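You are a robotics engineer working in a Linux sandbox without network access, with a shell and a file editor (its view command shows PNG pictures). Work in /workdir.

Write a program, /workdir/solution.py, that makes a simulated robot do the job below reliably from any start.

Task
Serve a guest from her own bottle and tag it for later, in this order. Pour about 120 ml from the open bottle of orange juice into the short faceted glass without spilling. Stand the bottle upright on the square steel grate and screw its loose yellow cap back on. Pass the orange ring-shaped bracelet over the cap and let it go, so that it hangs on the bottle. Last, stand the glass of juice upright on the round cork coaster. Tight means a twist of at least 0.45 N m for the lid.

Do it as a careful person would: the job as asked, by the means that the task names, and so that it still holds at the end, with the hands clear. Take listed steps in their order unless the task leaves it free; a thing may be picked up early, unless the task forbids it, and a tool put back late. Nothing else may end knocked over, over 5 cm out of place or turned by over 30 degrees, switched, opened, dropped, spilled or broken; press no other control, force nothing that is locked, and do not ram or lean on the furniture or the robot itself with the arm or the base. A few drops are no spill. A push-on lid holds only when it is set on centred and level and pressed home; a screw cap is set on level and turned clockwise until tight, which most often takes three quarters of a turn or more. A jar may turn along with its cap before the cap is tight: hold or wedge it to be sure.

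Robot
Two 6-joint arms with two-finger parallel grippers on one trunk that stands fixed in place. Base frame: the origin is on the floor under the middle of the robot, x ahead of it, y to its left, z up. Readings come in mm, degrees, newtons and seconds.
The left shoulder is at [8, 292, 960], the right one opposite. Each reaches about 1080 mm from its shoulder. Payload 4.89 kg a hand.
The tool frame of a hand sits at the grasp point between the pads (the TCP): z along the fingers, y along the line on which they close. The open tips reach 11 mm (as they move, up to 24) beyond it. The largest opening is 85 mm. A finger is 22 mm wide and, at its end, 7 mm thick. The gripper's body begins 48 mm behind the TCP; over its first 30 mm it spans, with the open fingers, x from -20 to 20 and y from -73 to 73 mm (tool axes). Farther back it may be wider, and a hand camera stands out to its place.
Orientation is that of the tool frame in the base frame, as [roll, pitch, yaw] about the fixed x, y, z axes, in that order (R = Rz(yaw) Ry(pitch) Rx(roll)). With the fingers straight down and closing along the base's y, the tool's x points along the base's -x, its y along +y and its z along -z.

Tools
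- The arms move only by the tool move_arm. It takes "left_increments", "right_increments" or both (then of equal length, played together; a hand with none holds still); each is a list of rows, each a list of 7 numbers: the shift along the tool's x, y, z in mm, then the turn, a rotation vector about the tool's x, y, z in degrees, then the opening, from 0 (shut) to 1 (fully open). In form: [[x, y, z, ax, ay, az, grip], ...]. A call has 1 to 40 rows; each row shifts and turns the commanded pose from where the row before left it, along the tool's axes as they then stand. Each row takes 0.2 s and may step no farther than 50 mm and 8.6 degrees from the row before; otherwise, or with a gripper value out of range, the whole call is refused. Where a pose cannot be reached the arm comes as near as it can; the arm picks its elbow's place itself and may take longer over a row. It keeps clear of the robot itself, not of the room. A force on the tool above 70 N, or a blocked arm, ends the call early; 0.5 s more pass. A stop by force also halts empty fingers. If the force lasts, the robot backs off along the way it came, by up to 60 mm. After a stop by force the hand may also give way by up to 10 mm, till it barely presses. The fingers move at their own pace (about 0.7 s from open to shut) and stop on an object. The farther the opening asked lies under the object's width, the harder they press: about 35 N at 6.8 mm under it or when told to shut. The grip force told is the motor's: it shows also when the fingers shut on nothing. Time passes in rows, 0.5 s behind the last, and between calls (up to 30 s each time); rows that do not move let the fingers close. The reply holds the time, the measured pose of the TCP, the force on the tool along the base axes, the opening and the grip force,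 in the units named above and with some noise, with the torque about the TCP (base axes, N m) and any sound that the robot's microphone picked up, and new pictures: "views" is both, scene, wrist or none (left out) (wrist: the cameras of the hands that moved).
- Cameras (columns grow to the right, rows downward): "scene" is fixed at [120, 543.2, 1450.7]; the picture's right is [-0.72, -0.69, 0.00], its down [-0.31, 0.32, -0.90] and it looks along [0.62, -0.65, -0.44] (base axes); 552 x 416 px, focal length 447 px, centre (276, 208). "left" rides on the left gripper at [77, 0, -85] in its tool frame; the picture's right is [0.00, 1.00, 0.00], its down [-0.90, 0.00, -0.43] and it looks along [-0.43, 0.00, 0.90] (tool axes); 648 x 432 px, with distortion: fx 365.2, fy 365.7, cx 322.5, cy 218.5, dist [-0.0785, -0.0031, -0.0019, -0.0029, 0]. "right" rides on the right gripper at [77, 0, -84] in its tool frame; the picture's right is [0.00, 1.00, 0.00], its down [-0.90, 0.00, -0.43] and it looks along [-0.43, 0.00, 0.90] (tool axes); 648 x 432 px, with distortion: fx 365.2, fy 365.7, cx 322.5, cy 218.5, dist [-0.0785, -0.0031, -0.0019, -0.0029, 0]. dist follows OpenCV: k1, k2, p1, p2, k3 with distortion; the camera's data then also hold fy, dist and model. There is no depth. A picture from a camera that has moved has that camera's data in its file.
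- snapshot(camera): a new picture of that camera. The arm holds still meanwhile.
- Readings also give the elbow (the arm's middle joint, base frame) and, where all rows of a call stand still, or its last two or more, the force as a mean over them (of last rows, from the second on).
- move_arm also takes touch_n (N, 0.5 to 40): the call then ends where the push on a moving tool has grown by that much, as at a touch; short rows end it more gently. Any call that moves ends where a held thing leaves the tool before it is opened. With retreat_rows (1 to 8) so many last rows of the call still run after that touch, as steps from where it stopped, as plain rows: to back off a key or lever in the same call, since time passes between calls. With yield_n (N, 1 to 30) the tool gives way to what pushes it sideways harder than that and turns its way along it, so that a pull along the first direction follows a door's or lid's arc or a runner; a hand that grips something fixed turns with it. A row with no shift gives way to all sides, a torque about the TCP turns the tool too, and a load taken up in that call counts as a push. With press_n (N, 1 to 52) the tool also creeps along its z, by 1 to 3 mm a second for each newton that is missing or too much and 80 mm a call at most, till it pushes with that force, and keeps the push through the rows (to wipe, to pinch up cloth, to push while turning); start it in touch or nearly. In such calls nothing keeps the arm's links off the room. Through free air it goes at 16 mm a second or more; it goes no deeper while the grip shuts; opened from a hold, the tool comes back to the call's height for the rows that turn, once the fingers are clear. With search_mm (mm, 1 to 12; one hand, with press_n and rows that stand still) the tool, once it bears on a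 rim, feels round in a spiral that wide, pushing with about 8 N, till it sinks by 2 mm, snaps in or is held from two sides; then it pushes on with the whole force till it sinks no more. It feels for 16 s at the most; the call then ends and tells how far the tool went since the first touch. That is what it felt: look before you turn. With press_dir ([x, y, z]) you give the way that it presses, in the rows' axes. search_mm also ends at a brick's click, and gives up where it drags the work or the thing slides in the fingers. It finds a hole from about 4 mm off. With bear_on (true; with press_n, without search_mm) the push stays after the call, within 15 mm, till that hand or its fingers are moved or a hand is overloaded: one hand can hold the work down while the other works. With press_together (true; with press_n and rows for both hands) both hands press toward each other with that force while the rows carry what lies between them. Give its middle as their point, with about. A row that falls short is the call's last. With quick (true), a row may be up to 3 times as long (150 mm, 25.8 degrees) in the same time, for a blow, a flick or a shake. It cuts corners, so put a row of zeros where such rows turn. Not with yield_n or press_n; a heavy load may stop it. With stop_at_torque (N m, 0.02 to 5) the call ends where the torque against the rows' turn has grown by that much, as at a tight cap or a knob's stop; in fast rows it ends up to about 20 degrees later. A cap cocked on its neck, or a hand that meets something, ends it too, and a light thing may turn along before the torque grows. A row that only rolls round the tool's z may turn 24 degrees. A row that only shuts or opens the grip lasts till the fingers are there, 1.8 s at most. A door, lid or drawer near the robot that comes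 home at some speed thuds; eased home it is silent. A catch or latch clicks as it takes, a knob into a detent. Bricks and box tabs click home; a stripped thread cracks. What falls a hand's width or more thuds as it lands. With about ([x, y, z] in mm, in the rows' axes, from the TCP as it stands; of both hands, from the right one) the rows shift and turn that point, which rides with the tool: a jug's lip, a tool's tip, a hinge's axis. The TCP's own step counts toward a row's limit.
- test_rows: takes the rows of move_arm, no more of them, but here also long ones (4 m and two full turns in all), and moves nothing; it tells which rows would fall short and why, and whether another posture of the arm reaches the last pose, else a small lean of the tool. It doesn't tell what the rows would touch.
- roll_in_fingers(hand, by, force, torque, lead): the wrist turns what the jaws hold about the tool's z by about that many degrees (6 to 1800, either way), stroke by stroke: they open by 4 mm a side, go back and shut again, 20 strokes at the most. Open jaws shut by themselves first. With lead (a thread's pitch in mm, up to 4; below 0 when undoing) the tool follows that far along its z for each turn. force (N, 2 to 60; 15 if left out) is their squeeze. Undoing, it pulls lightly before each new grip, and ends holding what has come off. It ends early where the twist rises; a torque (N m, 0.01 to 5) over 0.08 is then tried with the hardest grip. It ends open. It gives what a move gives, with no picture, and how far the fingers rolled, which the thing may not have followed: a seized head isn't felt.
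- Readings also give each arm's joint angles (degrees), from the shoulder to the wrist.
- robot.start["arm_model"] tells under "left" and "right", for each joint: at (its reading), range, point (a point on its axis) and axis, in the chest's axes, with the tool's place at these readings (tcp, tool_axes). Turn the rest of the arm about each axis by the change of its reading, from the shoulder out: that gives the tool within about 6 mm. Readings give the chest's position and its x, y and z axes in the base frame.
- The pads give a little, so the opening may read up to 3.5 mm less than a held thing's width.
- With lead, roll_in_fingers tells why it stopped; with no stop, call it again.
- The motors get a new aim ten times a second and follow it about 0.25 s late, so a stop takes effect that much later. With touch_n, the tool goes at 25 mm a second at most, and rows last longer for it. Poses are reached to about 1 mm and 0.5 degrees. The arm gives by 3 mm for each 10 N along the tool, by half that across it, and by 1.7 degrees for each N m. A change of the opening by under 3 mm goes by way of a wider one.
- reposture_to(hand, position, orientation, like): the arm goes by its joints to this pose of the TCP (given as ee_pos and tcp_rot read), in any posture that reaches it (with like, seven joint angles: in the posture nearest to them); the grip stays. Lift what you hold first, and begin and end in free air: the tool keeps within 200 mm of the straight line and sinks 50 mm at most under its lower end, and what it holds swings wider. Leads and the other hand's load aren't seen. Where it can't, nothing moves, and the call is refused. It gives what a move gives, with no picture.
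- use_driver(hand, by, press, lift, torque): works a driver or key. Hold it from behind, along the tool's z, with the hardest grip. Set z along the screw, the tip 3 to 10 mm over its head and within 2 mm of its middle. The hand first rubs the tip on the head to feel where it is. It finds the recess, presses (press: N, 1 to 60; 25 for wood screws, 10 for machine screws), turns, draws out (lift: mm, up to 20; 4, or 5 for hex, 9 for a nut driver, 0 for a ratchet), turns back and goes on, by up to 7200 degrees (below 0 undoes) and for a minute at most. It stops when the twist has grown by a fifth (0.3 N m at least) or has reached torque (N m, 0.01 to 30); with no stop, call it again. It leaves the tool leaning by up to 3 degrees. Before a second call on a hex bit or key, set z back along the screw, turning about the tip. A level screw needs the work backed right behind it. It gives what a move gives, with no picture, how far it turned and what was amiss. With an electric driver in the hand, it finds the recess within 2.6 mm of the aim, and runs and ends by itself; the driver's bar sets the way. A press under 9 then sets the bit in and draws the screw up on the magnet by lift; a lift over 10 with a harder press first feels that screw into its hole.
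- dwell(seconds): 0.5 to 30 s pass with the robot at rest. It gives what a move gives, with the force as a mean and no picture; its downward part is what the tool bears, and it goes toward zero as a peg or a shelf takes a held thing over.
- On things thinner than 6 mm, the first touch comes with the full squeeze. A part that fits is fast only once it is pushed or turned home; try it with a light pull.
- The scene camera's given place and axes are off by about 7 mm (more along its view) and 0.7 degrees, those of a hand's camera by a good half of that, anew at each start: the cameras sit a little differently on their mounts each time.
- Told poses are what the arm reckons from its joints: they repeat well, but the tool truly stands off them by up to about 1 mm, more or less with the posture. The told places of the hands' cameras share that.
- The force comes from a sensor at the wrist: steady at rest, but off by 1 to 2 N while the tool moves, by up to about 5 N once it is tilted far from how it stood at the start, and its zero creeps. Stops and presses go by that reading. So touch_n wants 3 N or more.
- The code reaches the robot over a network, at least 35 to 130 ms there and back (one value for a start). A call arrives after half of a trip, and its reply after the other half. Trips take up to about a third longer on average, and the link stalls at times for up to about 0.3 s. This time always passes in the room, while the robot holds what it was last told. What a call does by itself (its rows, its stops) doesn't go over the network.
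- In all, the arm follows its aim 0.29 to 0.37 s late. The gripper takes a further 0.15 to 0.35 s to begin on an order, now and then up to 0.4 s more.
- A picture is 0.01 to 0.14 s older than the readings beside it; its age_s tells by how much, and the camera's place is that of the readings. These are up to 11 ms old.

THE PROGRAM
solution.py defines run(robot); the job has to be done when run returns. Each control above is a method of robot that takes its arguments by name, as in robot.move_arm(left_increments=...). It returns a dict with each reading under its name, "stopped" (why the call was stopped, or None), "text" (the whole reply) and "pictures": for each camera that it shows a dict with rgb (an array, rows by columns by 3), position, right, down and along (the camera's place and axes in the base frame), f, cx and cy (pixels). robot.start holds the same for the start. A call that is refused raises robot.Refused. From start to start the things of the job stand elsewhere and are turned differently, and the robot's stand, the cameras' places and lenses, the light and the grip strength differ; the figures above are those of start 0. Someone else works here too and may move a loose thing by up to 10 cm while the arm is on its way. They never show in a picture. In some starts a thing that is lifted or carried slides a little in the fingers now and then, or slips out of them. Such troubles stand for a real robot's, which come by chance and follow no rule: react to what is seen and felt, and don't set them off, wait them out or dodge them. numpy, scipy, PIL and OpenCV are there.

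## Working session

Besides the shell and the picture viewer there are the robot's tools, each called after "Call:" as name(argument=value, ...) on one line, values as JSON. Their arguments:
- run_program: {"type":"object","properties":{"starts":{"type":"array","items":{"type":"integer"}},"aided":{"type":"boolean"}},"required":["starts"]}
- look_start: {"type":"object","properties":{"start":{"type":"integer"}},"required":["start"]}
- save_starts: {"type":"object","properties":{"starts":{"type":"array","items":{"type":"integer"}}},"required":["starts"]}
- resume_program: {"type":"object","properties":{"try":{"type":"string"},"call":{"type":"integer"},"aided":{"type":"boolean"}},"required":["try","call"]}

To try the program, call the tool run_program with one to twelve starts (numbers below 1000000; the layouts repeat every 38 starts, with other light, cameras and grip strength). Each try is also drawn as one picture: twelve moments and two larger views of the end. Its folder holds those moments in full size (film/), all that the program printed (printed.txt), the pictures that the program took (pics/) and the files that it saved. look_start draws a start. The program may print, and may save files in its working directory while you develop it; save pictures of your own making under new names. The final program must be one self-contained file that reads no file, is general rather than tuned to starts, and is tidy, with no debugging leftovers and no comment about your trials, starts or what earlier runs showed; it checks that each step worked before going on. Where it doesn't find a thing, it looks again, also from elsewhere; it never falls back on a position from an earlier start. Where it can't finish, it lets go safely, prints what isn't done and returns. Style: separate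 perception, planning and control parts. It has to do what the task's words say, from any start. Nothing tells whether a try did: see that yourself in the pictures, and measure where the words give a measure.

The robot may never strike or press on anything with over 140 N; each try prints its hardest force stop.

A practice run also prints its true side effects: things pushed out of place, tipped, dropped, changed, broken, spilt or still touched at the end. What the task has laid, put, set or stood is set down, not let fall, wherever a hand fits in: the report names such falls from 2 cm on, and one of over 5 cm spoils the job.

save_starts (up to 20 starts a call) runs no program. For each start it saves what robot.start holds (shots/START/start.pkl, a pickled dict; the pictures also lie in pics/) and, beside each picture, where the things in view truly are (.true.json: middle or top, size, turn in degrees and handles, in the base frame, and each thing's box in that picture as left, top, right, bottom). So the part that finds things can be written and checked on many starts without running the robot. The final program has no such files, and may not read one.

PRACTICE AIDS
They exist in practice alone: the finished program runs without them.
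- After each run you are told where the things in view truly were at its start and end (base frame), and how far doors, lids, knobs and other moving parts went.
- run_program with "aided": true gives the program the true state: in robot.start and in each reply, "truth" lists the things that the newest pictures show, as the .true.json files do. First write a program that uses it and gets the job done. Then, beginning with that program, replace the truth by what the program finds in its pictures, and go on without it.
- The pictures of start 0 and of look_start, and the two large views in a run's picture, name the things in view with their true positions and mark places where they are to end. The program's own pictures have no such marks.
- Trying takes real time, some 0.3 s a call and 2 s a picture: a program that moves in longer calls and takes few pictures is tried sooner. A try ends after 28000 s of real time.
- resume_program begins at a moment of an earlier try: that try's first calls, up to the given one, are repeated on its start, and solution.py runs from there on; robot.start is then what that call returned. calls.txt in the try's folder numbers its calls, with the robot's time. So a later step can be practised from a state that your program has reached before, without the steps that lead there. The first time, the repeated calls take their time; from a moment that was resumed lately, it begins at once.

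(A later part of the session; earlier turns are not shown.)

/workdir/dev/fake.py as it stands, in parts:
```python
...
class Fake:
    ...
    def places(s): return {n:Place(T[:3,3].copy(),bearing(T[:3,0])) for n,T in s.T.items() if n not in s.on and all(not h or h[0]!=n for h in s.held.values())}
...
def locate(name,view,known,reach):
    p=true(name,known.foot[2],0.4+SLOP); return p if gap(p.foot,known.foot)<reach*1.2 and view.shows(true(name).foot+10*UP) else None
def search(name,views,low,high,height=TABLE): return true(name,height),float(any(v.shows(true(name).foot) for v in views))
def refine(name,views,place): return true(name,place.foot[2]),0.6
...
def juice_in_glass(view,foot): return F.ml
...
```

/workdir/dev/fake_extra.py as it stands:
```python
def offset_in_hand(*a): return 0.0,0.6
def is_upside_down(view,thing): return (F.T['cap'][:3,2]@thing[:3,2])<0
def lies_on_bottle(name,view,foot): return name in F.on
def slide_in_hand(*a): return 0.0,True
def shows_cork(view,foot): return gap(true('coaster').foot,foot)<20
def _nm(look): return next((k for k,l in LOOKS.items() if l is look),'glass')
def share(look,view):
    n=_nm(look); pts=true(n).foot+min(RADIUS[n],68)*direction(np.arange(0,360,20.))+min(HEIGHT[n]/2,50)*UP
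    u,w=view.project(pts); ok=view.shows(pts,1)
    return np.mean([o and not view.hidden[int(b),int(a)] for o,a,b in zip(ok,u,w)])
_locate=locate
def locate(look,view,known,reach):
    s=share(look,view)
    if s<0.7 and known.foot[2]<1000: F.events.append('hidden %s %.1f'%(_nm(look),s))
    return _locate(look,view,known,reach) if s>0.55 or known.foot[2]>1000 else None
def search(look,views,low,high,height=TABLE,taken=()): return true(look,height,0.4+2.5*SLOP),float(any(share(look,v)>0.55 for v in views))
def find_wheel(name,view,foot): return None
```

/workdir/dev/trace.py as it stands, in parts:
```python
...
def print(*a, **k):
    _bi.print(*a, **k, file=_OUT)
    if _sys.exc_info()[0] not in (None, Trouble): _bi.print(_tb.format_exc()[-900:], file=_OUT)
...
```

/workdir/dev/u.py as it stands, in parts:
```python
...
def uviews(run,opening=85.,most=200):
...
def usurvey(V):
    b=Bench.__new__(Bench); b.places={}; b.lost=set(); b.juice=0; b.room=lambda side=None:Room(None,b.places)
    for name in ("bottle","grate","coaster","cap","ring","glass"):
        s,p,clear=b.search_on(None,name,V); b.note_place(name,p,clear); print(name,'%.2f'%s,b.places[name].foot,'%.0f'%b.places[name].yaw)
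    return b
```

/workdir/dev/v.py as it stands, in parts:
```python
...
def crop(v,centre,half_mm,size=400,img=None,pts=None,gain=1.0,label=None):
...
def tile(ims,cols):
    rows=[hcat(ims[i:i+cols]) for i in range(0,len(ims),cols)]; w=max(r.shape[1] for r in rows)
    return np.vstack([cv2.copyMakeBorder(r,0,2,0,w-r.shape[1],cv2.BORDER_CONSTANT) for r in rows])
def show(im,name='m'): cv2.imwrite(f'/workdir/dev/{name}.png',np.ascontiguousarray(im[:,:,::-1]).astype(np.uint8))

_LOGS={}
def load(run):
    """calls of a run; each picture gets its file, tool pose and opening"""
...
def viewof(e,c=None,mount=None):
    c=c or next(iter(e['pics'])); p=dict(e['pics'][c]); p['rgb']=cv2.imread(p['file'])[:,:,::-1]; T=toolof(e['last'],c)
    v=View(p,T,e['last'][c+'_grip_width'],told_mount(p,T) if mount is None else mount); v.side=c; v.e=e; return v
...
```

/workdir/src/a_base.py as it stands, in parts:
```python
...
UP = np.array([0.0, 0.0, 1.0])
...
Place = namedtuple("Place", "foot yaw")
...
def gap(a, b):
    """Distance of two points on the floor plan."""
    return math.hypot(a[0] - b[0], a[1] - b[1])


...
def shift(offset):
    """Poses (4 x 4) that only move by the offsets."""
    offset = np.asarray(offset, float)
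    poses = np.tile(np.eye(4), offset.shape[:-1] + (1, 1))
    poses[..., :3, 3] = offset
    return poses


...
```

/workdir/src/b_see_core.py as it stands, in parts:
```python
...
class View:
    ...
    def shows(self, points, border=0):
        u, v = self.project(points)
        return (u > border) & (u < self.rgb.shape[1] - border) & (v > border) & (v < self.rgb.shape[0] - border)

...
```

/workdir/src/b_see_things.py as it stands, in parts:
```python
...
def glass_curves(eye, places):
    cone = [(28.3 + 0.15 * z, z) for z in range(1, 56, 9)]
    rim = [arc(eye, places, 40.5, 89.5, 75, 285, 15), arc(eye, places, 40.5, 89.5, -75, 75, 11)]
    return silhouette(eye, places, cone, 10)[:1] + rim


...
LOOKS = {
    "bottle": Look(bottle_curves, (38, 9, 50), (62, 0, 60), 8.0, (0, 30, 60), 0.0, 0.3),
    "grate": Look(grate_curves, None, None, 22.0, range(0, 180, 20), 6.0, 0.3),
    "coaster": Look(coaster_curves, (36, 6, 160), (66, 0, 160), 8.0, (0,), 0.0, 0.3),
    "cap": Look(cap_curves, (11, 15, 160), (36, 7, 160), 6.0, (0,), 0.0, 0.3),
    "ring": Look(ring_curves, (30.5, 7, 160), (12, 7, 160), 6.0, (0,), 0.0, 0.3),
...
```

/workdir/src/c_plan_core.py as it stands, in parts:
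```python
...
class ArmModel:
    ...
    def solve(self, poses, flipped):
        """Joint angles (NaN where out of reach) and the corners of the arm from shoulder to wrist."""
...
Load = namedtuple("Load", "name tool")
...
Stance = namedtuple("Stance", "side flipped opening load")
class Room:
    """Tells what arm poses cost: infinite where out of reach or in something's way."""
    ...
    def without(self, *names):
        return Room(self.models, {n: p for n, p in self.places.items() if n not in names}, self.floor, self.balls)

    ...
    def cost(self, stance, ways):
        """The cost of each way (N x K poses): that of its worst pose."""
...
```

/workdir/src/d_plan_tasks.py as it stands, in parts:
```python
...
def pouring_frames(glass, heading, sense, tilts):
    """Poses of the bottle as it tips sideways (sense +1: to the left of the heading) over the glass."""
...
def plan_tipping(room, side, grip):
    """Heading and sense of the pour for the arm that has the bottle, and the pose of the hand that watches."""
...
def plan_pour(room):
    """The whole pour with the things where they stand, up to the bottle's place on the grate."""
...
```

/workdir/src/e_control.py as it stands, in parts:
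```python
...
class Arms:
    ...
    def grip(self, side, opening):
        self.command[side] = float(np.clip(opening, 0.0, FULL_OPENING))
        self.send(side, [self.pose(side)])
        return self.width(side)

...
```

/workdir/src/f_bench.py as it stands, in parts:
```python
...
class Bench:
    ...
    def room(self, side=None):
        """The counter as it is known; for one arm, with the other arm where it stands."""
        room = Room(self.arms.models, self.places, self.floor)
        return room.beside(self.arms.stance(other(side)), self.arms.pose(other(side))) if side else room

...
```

View /workdir/dev/m.png

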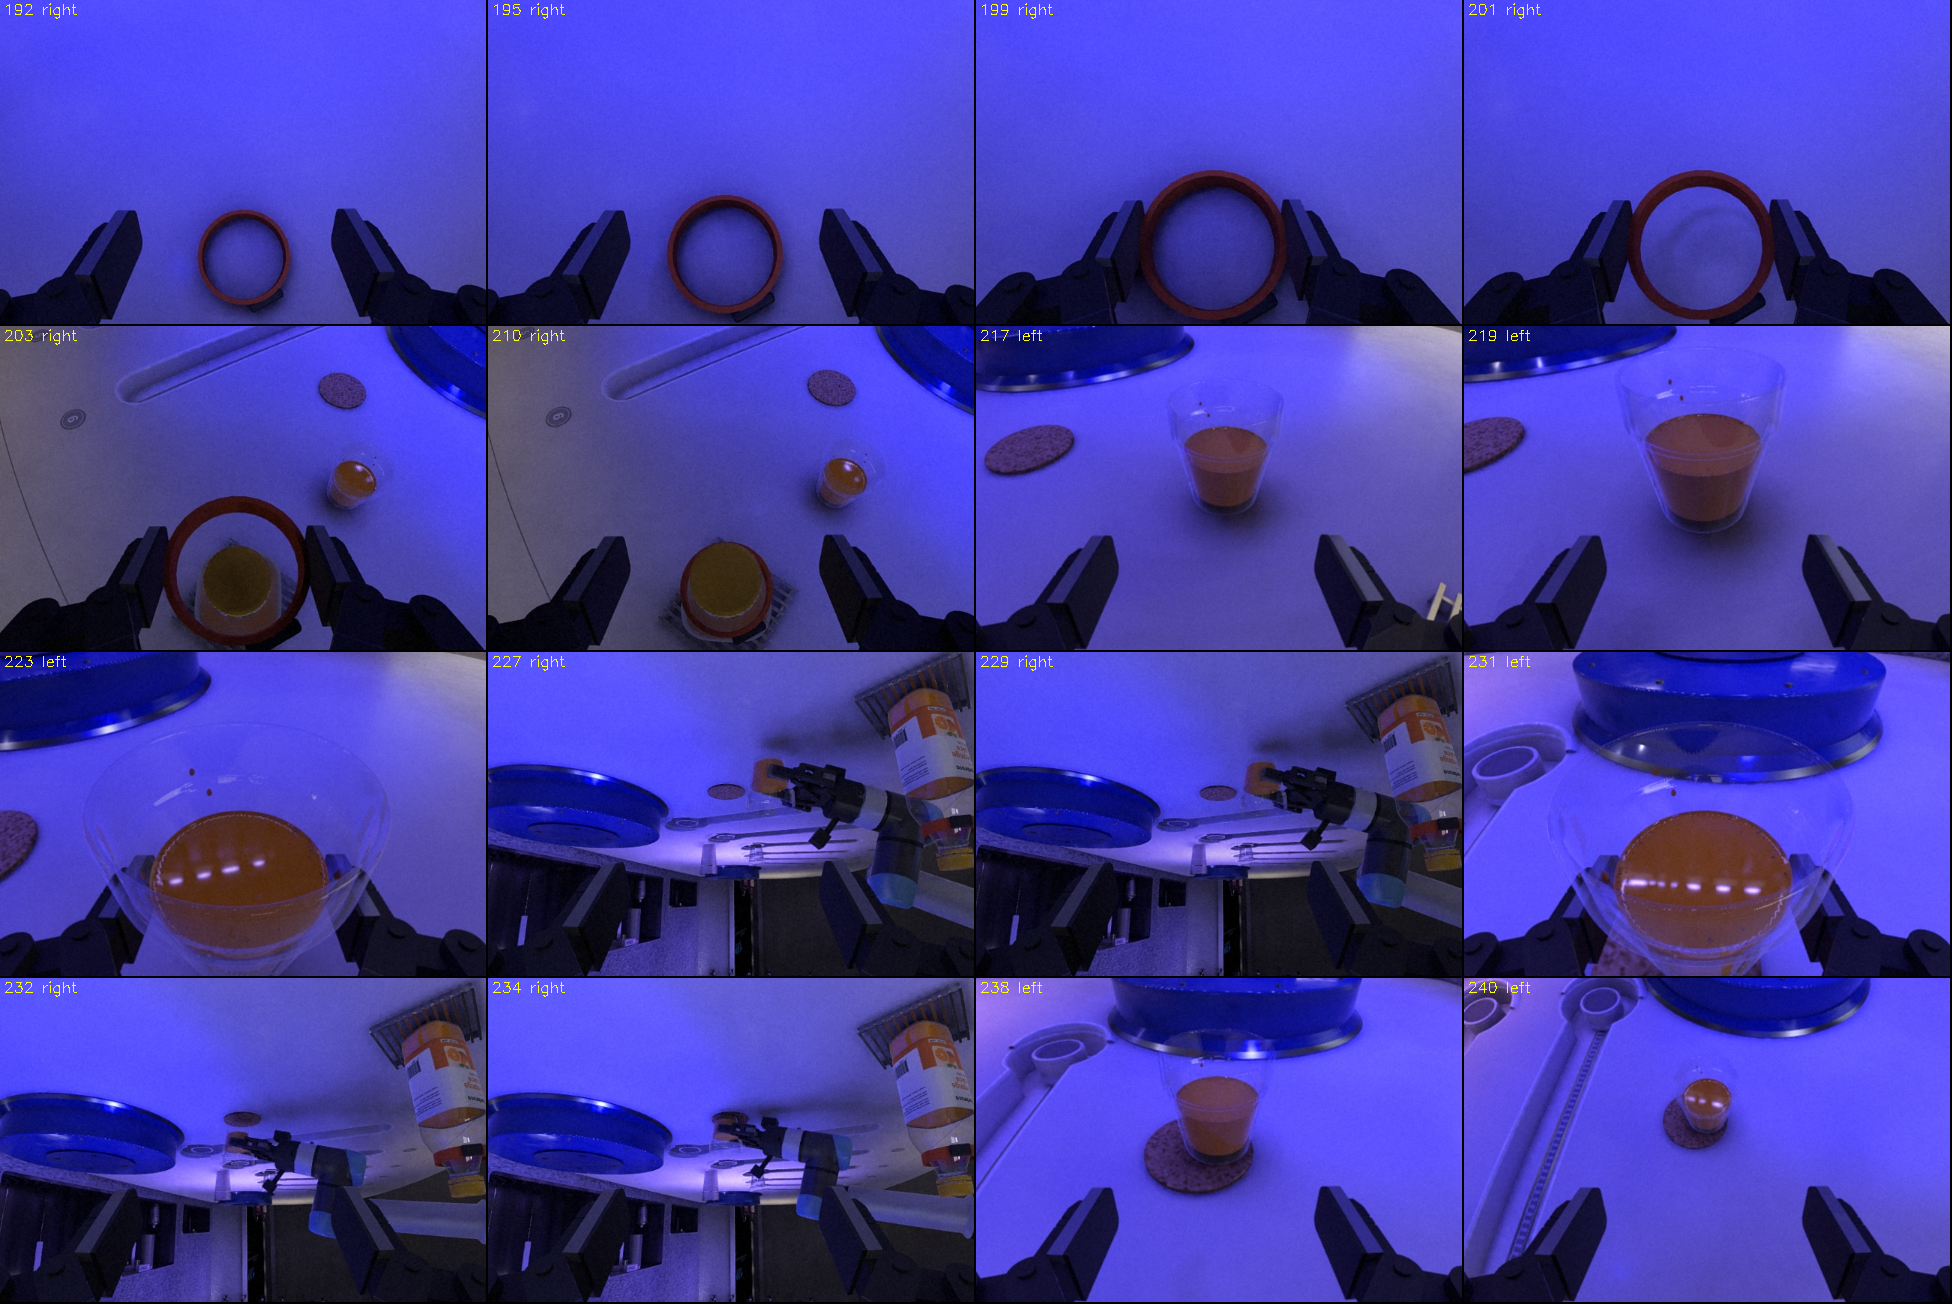

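```bash
cd /workdir; cat > dev/t92.py <<'E'
exec(open('/workdir/dev/u.py').read())
warnings.simplefilter('ignore')
V=uviews('029_start2027',most=60)
b=usurvey(V[:8])
T=np.array([939,354,900.])
for i,v in enumerate(V[8:48],8):
    p=locate(LOOKS['glass'],v,Place(T,0),125) if v.shows(T,30) else None
    print(i,v.n,v.side,v.tool[:3,3].round(),v.tool[:3,2].round(2),'d %.0f h %.0f'%(np.linalg.norm(v.eye-T),v.eye[2]-900),p and (p.foot-T).round(1))
E
python dev/t92.py; cat > dev/t93.py <<'E'
exec(open('/workdir/dev/u.py').read())
warnings.simplefilter('ignore')
V=uviews('029_start2032',most=70)
b=usurvey(V[:8])
for i,v in enumerate(V[8:60],8):
    print(i,v.n,v.side,v.tool[:3,3].round(),v.tool[:3,2].round(2))
E
python dev/t93.py
```

```text
bottle 0.50 [ 833.96 -221.67  900.  ] -25
grate 0.31 [622.51 184.9  900.  ] 167
coaster 0.38 [723.44 346.1  900.  ] 0
cap 0.46 [601.65  20.81 900.  ] 0
ring 0.47 [ 592.31 -274.36  900.  ] 305
glass 0.20 [938.35 355.2  900.  ] 0
8 34 left [ 379.   30. 1260.] [ 0. -0. -1.] d 844 h 443 None
9 36 left [ 590.   32. 1231.] [ 0. -0. -1.] d 682 h 415 None
10 38 left [ 741.   31. 1199.] [ 0.33  0.09 -0.94] d 576 h 353 [-0.2  1.9  0. ]
11 44 left [ 572.   32. 1220.] [ 0.88  0.24 -0.42] d 677 h 422 [-2.6  1.5  0. ]
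12 51 right [ 380.  -89. 1258.] [-0.   -0.01 -1.  ] d 878 h 439 None
13 53 right [ 591.  -89. 1230.] [ 0. -0. -1.] d 724 h 411 None
14 55 right [ 739.  -90. 1200.] [ 0.33 -0.09 -0.94] d 618 h 349 None
15 61 right [ 569.  -89. 1219.] [ 0.88 -0.23 -0.42] d 732 h 423 None
16 65 left [ 720. -176. 1046.] [ 0.94 -0.35  0.01] d 622 h 219 None
17 67 left [ 764. -195.  994.] [ 0.93 -0.36  0.  ] d 602 h 168 None
18 71 left [ 834. -222.  994.] [ 0.93 -0.36 -0.  ] d 600 h 168 None
19 73 left [ 834. -222. 1029.] [ 0.94 -0.35 -0.  ] d 611 h 203 None
20 76 left [ 834. -222. 1058.] [ 0.94 -0.35  0.  ] d 621 h 232 None
21 81 right [ 557.  253. 1046.] [0.96 0.26 0.02] d 526 h 222 [21.7  5.5  0. ]
22 85 right [ 878.   66. 1010.] [0.26 0.96 0.02] d 420 h 187 [-131.3   88.4    0. ]
23 87 right [ 852.   46. 1044.] [0.25 0.97 0.02] d 459 h 221 [-117.2   51.     0. ]
24 89 right [ 863.   67. 1010.] [0.26 0.97 0.02] d 423 h 186 [-122.9   86.     0. ]
25 92 left [ 879.  466. 1060.] [ 0.87  0.49 -0.  ] d 278 h 234 None
26 96 left [ 849.  300. 1061.] [ 0.98 -0.17 -0.  ] d 294 h 235 None
27 101 left [ 726.  321. 1090.] [ 0.98 -0.17 -0.  ] d 396 h 264 [-103.9  -52.2    0. ]
28 105 left [ 726.  321. 1044.] [ 0.98 -0.17  0.  ] d 368 h 218 [-105.2  -47.7    0. ]
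29 107 left [776. 312. 995.] [ 0.99 -0.17 -0.  ] d 299 h 169 [-106.9  -54.9    0. ]
30 111 left [850. 300. 995.] [ 0.98 -0.17  0.  ] d 244 h 168 [ 77.7 -34.2   0. ]
31 113 left [ 850.  300. 1028.] [ 0.98 -0.17  0.  ] d 268 h 201 [  98.4 -108.8    0. ]
32 115 right [ 862.   68. 1011.] [0.26 0.97 0.02] d 423 h 188 [ 3.2 17.9  0. ]
33 117 right [ 856.   46. 1045.] [0.26 0.97 0.02] d 458 h 222 [5.2 9.1 0. ]
34 120 right [ 864.   66. 1010.] [0.26 0.97 0.02] d 423 h 187 [ 3.4 33.   0. ]
35 122 right [ 855.   47. 1042.] [0.26 0.97 0.02] d 457 h 219 [4.7 5.8 0. ]
36 124 right [ 865.   67. 1010.] [0.26 0.97 0.02] d 422 h 187 [19.7 75.   0. ]
37 127 left [ 850.  300. 1028.] [ 0.98 -0.17  0.  ] d 268 h 201 [  97.6 -109.8    0. ]
38 132 left [ 727.  321. 1045.] [ 0.98 -0.17  0.  ] d 368 h 219 [-105.3  -47.8    0. ]
39 134 left [ 727.  321. 1045.] [ 0.98 -0.18  0.  ] d 368 h 219 [-105.9  -47.9    0. ]
40 138 left [777. 312. 995.] [ 0.99 -0.17 -0.  ] d 298 h 168 [-106.9  -52.4    0. ]
41 141 left [851. 300. 995.] [ 0.98 -0.18 -0.  ] d 243 h 169 [ 74.4 -36.8   0. ]
42 143 left [ 851.  300. 1028.] [ 0.98 -0.18 -0.  ] d 267 h 202 [  98.3 -105.6    0. ]
43 146 right [ 855.   50. 1046.] [0.26 0.97 0.02] d 456 h 223 [5.2 9.7 0. ]
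44 148 left [ 895.  540. 1028.] [ 0.87  0.49 -0.  ] d 275 h 202 None
45 150 right [ 798.  296. 1008.] [0.76 0.65 0.  ] d 296 h 187 [2.5 4.7 0. ]
46 152 right [ 787.  208. 1020.] [ 0.7   0.69 -0.15] d 349 h 210 [6.2 4.7 0. ]
47 155 left [ 878.  466. 1028.] [ 0.87  0.49 -0.  ] d 253 h 202 None
bottle 0.48 [961.62  60.64 900.  ] -15
grate 0.41 [802.15 134.62 900.  ] 110
coaster 0.47 [590.94 158.18 900.  ] 0
cap 0.48 [ 700.31 -100.45  900.  ] 0
ring 0.36 [ 699.89 -351.33  900.  ] 105
glass 0.29 [1012.64  -85.23  900.  ] 0
8 32 left [ 839.   86. 1043.] [ 0.98 -0.21 -0.  ]
9 34 left [895.  75. 995.] [ 0.98 -0.21 -0.  ]
10 38 left [968.  60. 993.] [ 0.98 -0.21 -0.  ]
11 40 left [ 969.   60. 1027.] [ 0.98 -0.21 -0.  ]
12 45 left [ 969.   60. 1030.] [ 0.94 -0.34 -0.  ]
13 51 left [ 851.  102. 1043.] [ 0.94 -0.34 -0.  ]
14 53 left [ 849.  103. 1044.] [ 0.94 -0.34 -0.  ]
15 57 left [899.  85. 995.] [ 0.94 -0.34 -0.  ]
16 61 left [968.  61. 995.] [ 0.94 -0.34  0.  ]
17 63 left [ 968.   61. 1029.] [ 0.94 -0.34  0.  ]
18 68 right [ 783. -148. 1166.] [ 0.84  0.23 -0.48]
19 71 right [ 726. -162. 1157.] [ 0.9   0.24 -0.35]
20 72 left [ 968.   61. 1029.] [ 0.94 -0.34  0.  ]
21 78 left [ 850.  102. 1044.] [ 0.94 -0.34  0.  ]
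22 81 left [ 844.  106. 1044.] [ 0.94 -0.33  0.  ]
23 85 left [893.  87. 995.] [ 0.94 -0.34 -0.  ]
24 89 left [964.  62. 995.] [ 0.94 -0.33 -0.  ]
25 91 left [ 964.   62. 1028.] [ 0.94 -0.33 -0.  ]
26 96 right [ 787. -148. 1164.] [ 0.84  0.22 -0.49]
27 98 right [ 731. -163. 1157.] [ 0.9   0.24 -0.35]
28 99 left [ 964.   62. 1028.] [ 0.94 -0.33 -0.  ]
29 104 left [ 846.  103. 1044.] [ 0.94 -0.33 -0.  ]
30 108 left [ 843.  105. 1044.] [ 0.94 -0.34  0.  ]
31 110 left [893.  87. 994.] [ 0.94 -0.33  0.  ]
32 114 left [964.  62. 994.] [ 0.94 -0.34 -0.  ]
33 116 left [ 965.   62. 1027.] [ 0.94 -0.34 -0.  ]
34 121 right [ 788. -147. 1165.] [ 0.84  0.23 -0.49]
35 123 right [ 731. -164. 1157.] [ 0.9   0.24 -0.35]
36 124 left [ 965.   61. 1027.] [ 0.94 -0.34 -0.  ]
37 129 left [ 847.  104. 1045.] [ 0.94 -0.34 -0.  ]
38 132 left [ 844.  105. 1044.] [ 0.94 -0.33 -0.  ]
39 135 left [895.  86. 994.] [ 0.94 -0.34 -0.  ]
40 138 left [963.  62. 994.] [ 0.94 -0.34 -0.  ]
41 140 left [ 964.   62. 1027.] [ 0.94 -0.34 -0.  ]
42 143 right [ 826. -137. 1057.] [ 0.91  0.24 -0.33]
43 145 left [1013.   41. 1027.] [ 1.  0. -0.]
44 147 right [ 867. -138. 1009.] [ 0.94  0.35 -0.  ]
45 149 right [ 867. -138. 1009.] [ 0.94  0.35 -0.  ]
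46 150 left [1014.   54. 1013.] [ 1.   -0.01 -0.01]
47 152 right [ 867. -138. 1009.] [ 0.94  0.35 -0.  ]
48 155 right [ 867. -138. 1009.] [ 0.94  0.35 -0.  ]
49 157 right [ 867. -138. 1009.] [ 0.94  0.35 -0.  ]
50 159 right [ 867. -138. 1009.] [ 0.94  0.35 -0.  ]
51 160 left [1013.   56. 1001.] [ 1. -0. -0.]
52 162 right [ 867. -138. 1009.] [ 0.94  0.35 -0.  ]
53 164 right [ 867. -138. 1009.] [ 0.94  0.35 -0.  ]
54 166 right [ 867. -138. 1009.] [ 0.94  0.35 -0.  ]
55 168 right [ 867. -138. 1009.] [ 0.94  0.35 -0.  ]
56 169 left [1013.   58.  999.] [ 1.   -0.01 -0.  ]
57 171 right [ 867. -138. 1009.] [ 0.94  0.35 -0.  ]
58 173 right [ 867. -138. 1009.] [ 0.94  0.35 -0.  ]
59 175 right [ 867. -138. 1009.] [ 0.94  0.35 -0.  ]
```

```bash
cd /workdir; cat > dev/t92.py <<'E'
exec(open('/workdir/dev/u.py').read())
warnings.simplefilter('ignore')
V=uviews('029_start2027',most=60)
T=np.array([939,354,900.]); ims=[]
for i in (21,22,23,24,32,33,34,36,43,45,46,48):
    v=V[i]; st=refine(LOOKS['glass'],[v],Place(T,0)); mv=search(LOOKS['glass'],[v],T[:2]-125,T[:2]+125)
    pts=np.concatenate([c[0] for c in glass_curves(v.eye,np.array([[*mv[0].foot,0]]))])
    ims.append(crop(v,T+45*UP,170,400,pts=pts,label=f'{v.n} stay {st[1]:.2f} {(st[0].foot-T)[:2].round()} best {mv[1]:.2f} {(mv[0].foot-T)[:2].round()}'))
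show(tile(ims,4))
E
python dev/t92.py
```

```text
(no output)
```

View /workdir/dev/m.png

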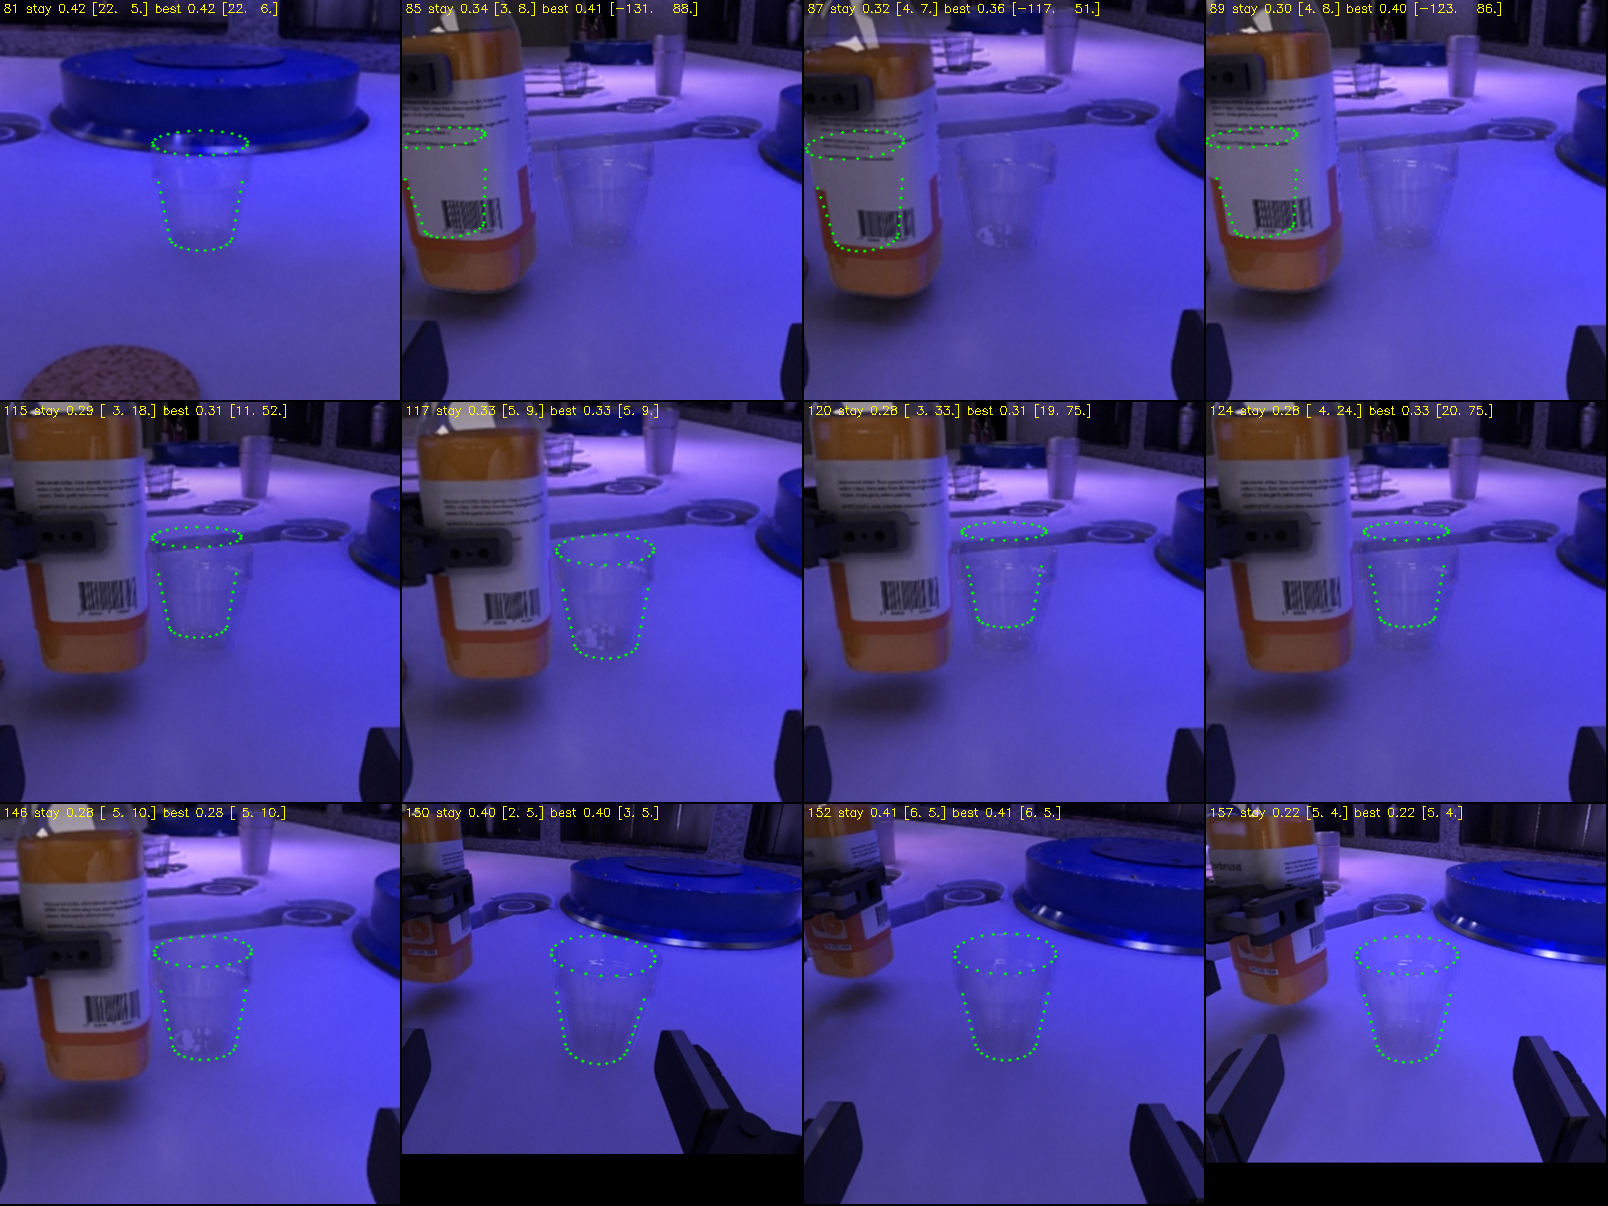

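```bash
cd /workdir; cat > dev/t94.py <<'E'
exec(open('/workdir/dev/v.py').read())
warnings.simplefilter('ignore')
rows=[]
for d in sorted(glob.glob('/workdir/runs/*/log.pkl')):
    run=d.split('/')[-2]
    if int(run[:3])<15: continue
    L=load(run)
    M=[e for e in L if e['call']=='note' and e.get('what')=='mounts']
    if not M: continue
    M=M[-1]['mounts']; last=None
    for e in L:
        if e['call']=='snapshot': last=e
        if e['call']=='note' and e.get('what')=='spot' and e['name']=='glass' and e['juice']<30 and 'glass' in last['truth'] and 'reach:glass' not in last['tags'] and 'let_stand:glass' not in last['tags']:
            c=next(iter(last['pics'])); v=viewof(last,c,M[c]); t=np.array([*last['truth']['glass']['centre'][:2],900.])
            dd,h=np.linalg.norm(v.eye-t),v.eye[2]-900
            rows.append((dd*dd/h,dd,h,gap(e['place'][0],t),e['off'],run,[t for t in last['tags'] if 'confirm' in t] and 'confirm' or 'post'))
    _LOGS.clear()
rows.sort()
for r in rows: print('%.0f d %.0f h %.0f err %.1f off %.1f %s %s'%r) if r[0]>640 or r[3]>5 else None
A=np.array([r[:5] for r in rows]); print(len(A),A[A[:,0]<=640][:,3].mean(),(A[:,0]<=640).sum())
E
python dev/t94.py; cat > dev/t95.py <<'E'
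import sys; sys.argv=['x']
exec(open('/workdir/dev/fake.py').read().split("if __name__")[0])
for k in range(38):
    F=Fake(k); room=Room(F.M,F.places()); p=plan_pour(room)
    print(k,'cost %.1f'%p.cost,p.grasp.side,'post %.0f'%gap(p.watch[:3,3],room.places['glass'].foot) if p.watch is not None else '',room.places['glass'].foot[:2],end=' | ' if k%2==0 else '\n')
E
python dev/t95.py
```

```text
496 d 306 h 189 err 8.3 off 3.0 016_start56 post
500 d 308 h 190 err 8.1 off 5.5 023_start1028 post
502 d 360 h 258 err 5.5 off 2.4 016_start56 confirm
502 d 310 h 191 err 7.2 off 4.6 018_start64 post
503 d 305 h 185 err 7.9 off 3.4 018_start63 post
504 d 304 h 184 err 6.0 off 6.3 018_start74 post
505 d 306 h 185 err 5.5 off 2.0 023_start1018 post
507 d 307 h 185 err 5.2 off 6.5 018_start85 post
517 d 312 h 188 err 11.1 off 8.9 018_start61 post
635 d 349 h 192 err 9.1 off 6.6 018_start67 post
676 d 542 h 435 err 5.1 off 2.7 015_start52 confirm
682 d 543 h 432 err 2.9 off 6.4 018_start75 confirm
684 d 545 h 434 err 4.1 off 4.6 015_start38 confirm
744 d 344 h 159 err 2.8 off 4.4 023_start1010 confirm
765 d 442 h 256 err 2.8 off 4.8 016_start44 confirm
766 d 439 h 252 err 2.5 off 3.0 018_start66 confirm
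776 d 544 h 381 err 9.2 off 4.7 018_start67 confirm
784 d 541 h 374 err 3.2 off 3.0 023_start1008 confirm
787 d 540 h 371 err 4.7 off 6.1 015_start57 confirm
792 d 543 h 372 err 2.6 off 1.4 023_start1000 confirm
89 3.1296520420342677 79
0 cost 4.9 left post 160 [988. 198.] | 1 cost inf None  [1079.  174.]
2 cost 1.2 right post 160 [946. -96.] | 3 cost 1.3 right post 160 [949. 161.]
4 cost inf None  [1044.  177.] | 5 cost 1.2 right post 160 [971. -57.]
6 cost 2.3 left post 160 [926. 239.] | 7 cost inf None  [1085.  275.]
8 cost 1.1 right post 160 [954. 113.] | 9 cost 3.0 right post 160 [866.  39.]
10 cost 1.1 left post 160 [563. 254.] | 11 cost 1.7 left post 160 [913. 275.]
12 cost 1.2 left post 160 [967. 301.] | 13 cost 1.3 left post 160 [939. 354.]
14 cost 2.1 left post 160 [968. 207.] | 15 cost 1.2 right post 160 [862. 238.]
16 cost 1.1 right post 160 [886.  43.] | 17 cost inf None  [862. 229.]
18 cost 2.5 left post 160 [1014.  -86.] | 19 cost 2.5 left post 160 [879. 307.]
20 cost 1.6 left post 160 [1031.  -36.] | 21 cost 1.2 right post 160 [ 850. -120.]
22 cost 1.2 right post 160 [1051. -154.] | 23 cost 7.1 right post 160 [933.   2.]
24 cost 1.4 right post 160 [921.  43.] | 25 cost 1.2 right post 160 [976.  58.]
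26 cost 1.9 right post 160 [946.   5.] | 27 cost 2.0 right post 160 [896. 123.]
28 cost 2.1 left post 160 [859. 224.] | 29 cost 3.1 left post 210 [1078.  271.]
30 cost inf None  [1021.  109.] | 31 cost 1.1 left post 160 [1001.  121.]
32 cost 1.2 right post 160 [917. 133.] | 33 cost 1.6 right post 160 [936. 192.]
34 cost 1.2 right post 160 [835.  39.] | 35 cost 1.1 right post 160 [921.  82.]
36 cost 1.4 right post 160 [829.   3.] | 37 cost 1.3 left post 160 [1024.   94.]
```

```bash
cd /workdir; cat > dev/t96.py <<'E'
import sys; sys.argv=['x']
exec(open('/workdir/dev/fake.py').read().split("if __name__")[0])
F=Fake(18); room=Room(F.M,F.places()); p=plan_pour(room); print(p.cost,p.heading,p.sense,p.grasp.grip.tool[:3,3],p.grasp.heading)
g=p.grasp.grip
for dx in (-6,-3,0,3,6):
  for dz in (0,5):
    t=shift((dx,0,dz))@g.tool; q=plan_tipping(room,'left',g._replace(tool=t))
    poses=pouring_frames(room.places['glass'].foot,p.heading,p.sense,(0,20,40,60,72,90))@t
    r=room.without('bottle'); st=Stance('left',True,73.5,Load('bottle',t))
    print(dx,dz,'%.1f'%q.cost,q.heading,r.cost(st,poses[:,None]),r.models['left'].solve(poses,True)[0][:,2])
for k in range(38):
    F=Fake(k); room=Room(F.M,F.places()); p=plan_pour(room)
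    if np.isfinite(p.cost):
        c=[plan_tipping(room,p.grasp.side,p.grasp.grip._replace(tool=shift((dx,0,0))@p.grasp.grip.tool)).cost for dx in (-5,0,5)]
        if max(c)>c[1]+0.5: print(k,np.array(c))
E
python dev/t96.py
```

```text
2.4752709317830557 0.0 -1 [ 0.  0. 95.] -13.0
-6 0 1.6 0.0 [1.4 0.8 0.6 0.7 1.5 1.2] [16.6 21.6 23.9 23.8 26.4 21.6]
-6 5 1.7 0.0 [1.5 1.  0.8 0.9 1.6 1.4] [15.6 20.2 22.3 22.1 24.8 19.8]
-3 0 1.8 0.0 [1.7 1.  0.8 0.9 1.6 1.4] [13.9 19.5 22.  21.9 24.7 19.5]
-3 5 2.0 0.0 [1.9 1.2 1.  1.1 1.7 1.6] [12.6 17.9 20.3 20.  23.  17.6]
0 0 2.3 0.0 [2.2 1.3 1.  1.1 1.7 1.7] [10.4 17.2 20.  19.9 22.8 17.2]
0 5 inf None [inf 1.5 1.2 1.3 1.9 1.9] [ 8.6 15.4 18.1 17.8 21.  15. ]
3 0 inf None [inf 1.6 1.2 1.3 1.9 2. ] [ 4.8 14.5 17.7 17.6 20.9 14.5]
3 5 inf None [inf 1.9 1.5 1.6 2.1 2.4] [ nan 12.3 15.5 15.2 18.9 11.8]
6 0 inf None [inf 2.1 1.6 1.6 2.1 2.4] [ nan 11.2 15.1 15.  18.7 11.2]
6 5 inf None [inf inf 1.9 2.  2.4 inf] [ nan  8.2 12.5 12.  16.4  7.3]
18 [1.6 2.3 inf]
```

```bash
cd /workdir; for f in runs/*/trace.txt; do if grep -q WEIGHT $f; then echo $(basename $(dirname $f)) $(grep WEIGHT $f | sed 's/WEIGHT//' | tr '\n' ';'); fi; done | cut -c1-220; cat > dev/t97.py <<'E'
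exec(open('/workdir/dev/u.py').read())
warnings.simplefilter('ignore')
V=uviews('029_start2034',most=70)
T=np.array([1031,-36,900.]); W=[v for v in V[12:] if v.side=='right' and v.tool[2,3]<1015 and abs(v.tool[2,2])<0.05 and gap(v.tool[:3,3],T)<170]
p=refine(LOOKS['glass'],[W[0]],Place(T,0))[0]; print(p.foot)
print(['%.0f'%juice_in_glass(v,p.foot) for v in W])
show(tile([crop(v,T+50*UP,75,320,label='%.0f'%juice_in_glass(v,p.foot)) for v in W[-5:]],5))
E
python dev/t97.py
```

```text
015_start38 lifted bottle 786 g, seen 0; stood bottle 661 g, seen 116; lifted glass 391 g, seen 116; stood glass 332 g, seen 116;
015_start39 lifted glass 244 g, seen 0; stood glass 176 g, seen 0; lifted bottle 846 g, seen 0; stood bottle 622 g, seen 118;
015_start43 lifted bottle 774 g, seen 0; stood bottle 646 g, seen 116; lifted glass 379 g, seen 116; stood glass 311 g, seen 116;
015_start45 lifted glass 279 g, seen 0; stood glass 226 g, seen 0; lifted bottle 823 g, seen 0; stood bottle 650 g, seen 115; lifted glass 403 g, seen 115; stood glass 322 g, seen 115;
015_start51 lifted bottle 777 g, seen 0; stood bottle 666 g, seen 115; lifted glass 357 g, seen 115; stood glass 316 g, seen 115;
015_start52 lifted bottle 851 g, seen 0; stood bottle 663 g, seen 115; lifted glass 385 g, seen 115; stood glass 336 g, seen 115;
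015_start57 lifted bottle 842 g, seen 0; stood bottle 656 g, seen 112; lifted glass 416 g, seen 112; stood glass 220 g, seen 112;
015_start72 lifted bottle 820 g, seen 0; stood bottle 666 g, seen 115; lifted glass 375 g, seen 115; stood glass 350 g, seen 115;
[1029.95  -34.67  900.  ]
['0', '0', '0', '0', '0', '0', '0', '0', '0', '2', '22', '32', '36', '38', '40', '45', '53', '62', '73', '77', '83', '89', '93', '94', '94', '103', '109', '114', '117', '108']
```

View /workdir/dev/m.png

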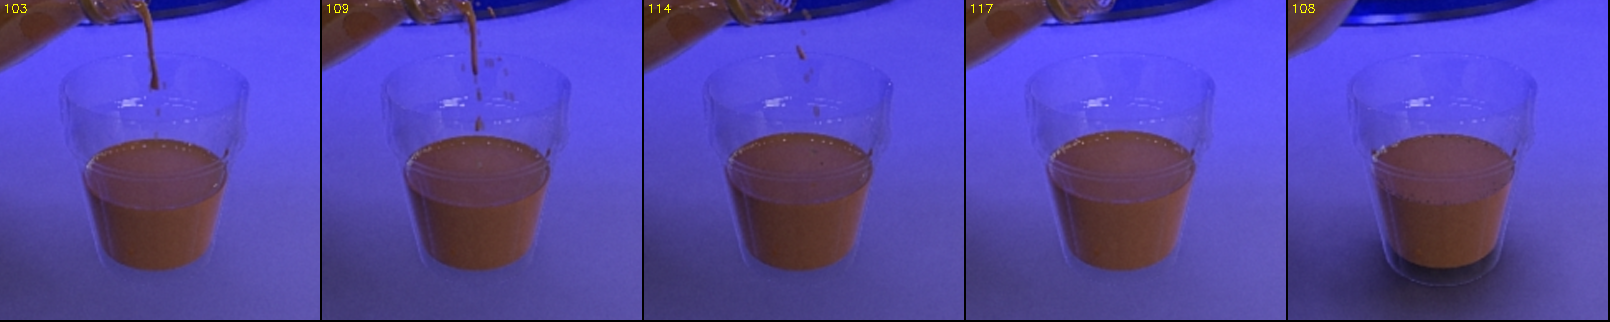

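```bash
cd /workdir; ls; ls src dev; wc -l src/*.py solution.py; cmp solution.py dev/final_v3.py && echo same
```

```text
dev
pics
runs
shots
solution.py
src
start0
dev:
build.py
cal.pkl
cam0.py
ctl0.py
e1.py
e10.py
e11.py
e12.py
e13.py
e14.py
e15.py
e16.py
e17.py
e18.py
e19.py
e2.py
e20.py
e21.py
e22.py
e23.py
e24.py
e3.py
e4.py
e5.py
e6.py
e7.py
e8.py
e9.py
ed.py
ends.py
f0.txt
f1.txt
f2.txt
f3.txt
fake.py
fake_extra.py
final_v1.py
final_v2.py
final_v3.py
fk.sh
fk2.sh
holds.pkl
kin0.py
layouts.pkl
lint.py
m.png
mkresume.py
mont.py
o0.txt
o1.txt
p.py
pours.pkl
pours2.pkl
r0.png
resume.py
s0.png
s1.png
s2.png
s3.png
served.pkl
sheet.py
spy.py
src_bak_a
src_bak_b
src_bak_c
src_bak_d
st.py
t1.py
t10.py
t11.py
t12.py
t13.py
t14.py
t15.py
t16.py
t2.py
t20.py
t21.py
t22.py
t23.py
t24.py
t25.py
t26.py
t27.py
t28.py
t29.py
t3.py
t30.py
t31.py
t32.py
t33.py
t34.py
t4.py
t40.py
t41.py
t42.py
t43.py
t44.py
t45.py
t46.py
t47.py
t48.py
t49.py
t5.py
t50.py
t51.py
t52.py
t53.py
t54.py
t55.py
t56.py
t57.py
t58.py
t6.py
t7.py
t70.py
t71.py
t72.py
t73.py
t74.py
t75.py
t76.py
t77.py
t78.py
t8.py
t80.py
t81.py
t82.py
t83.py
t84.py
t85.py
t86.py
t87.py
t88.py
t89.py
t9.py
t90.py
t91.py
t92.py
t93.py
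t94.py
t95.py
t96.py
t97.py
trace.py
u.py
v.py
x_flip.py
x_survey.py
z.png

src:
a_base.py
b_see_core.py
b_see_things.py
c_plan_core.py
d_plan_tasks.py
e_control.py
f_bench.py
g_job.py
   135 src/a_base.py
   231 src/b_see_core.py
   348 src/b_see_things.py
   266 src/c_plan_core.py
   433 src/d_plan_tasks.py
   154 src/e_control.py
   509 src/f_bench.py
   308 src/g_job.py
  2388 solution.py
  4772 total
same
```

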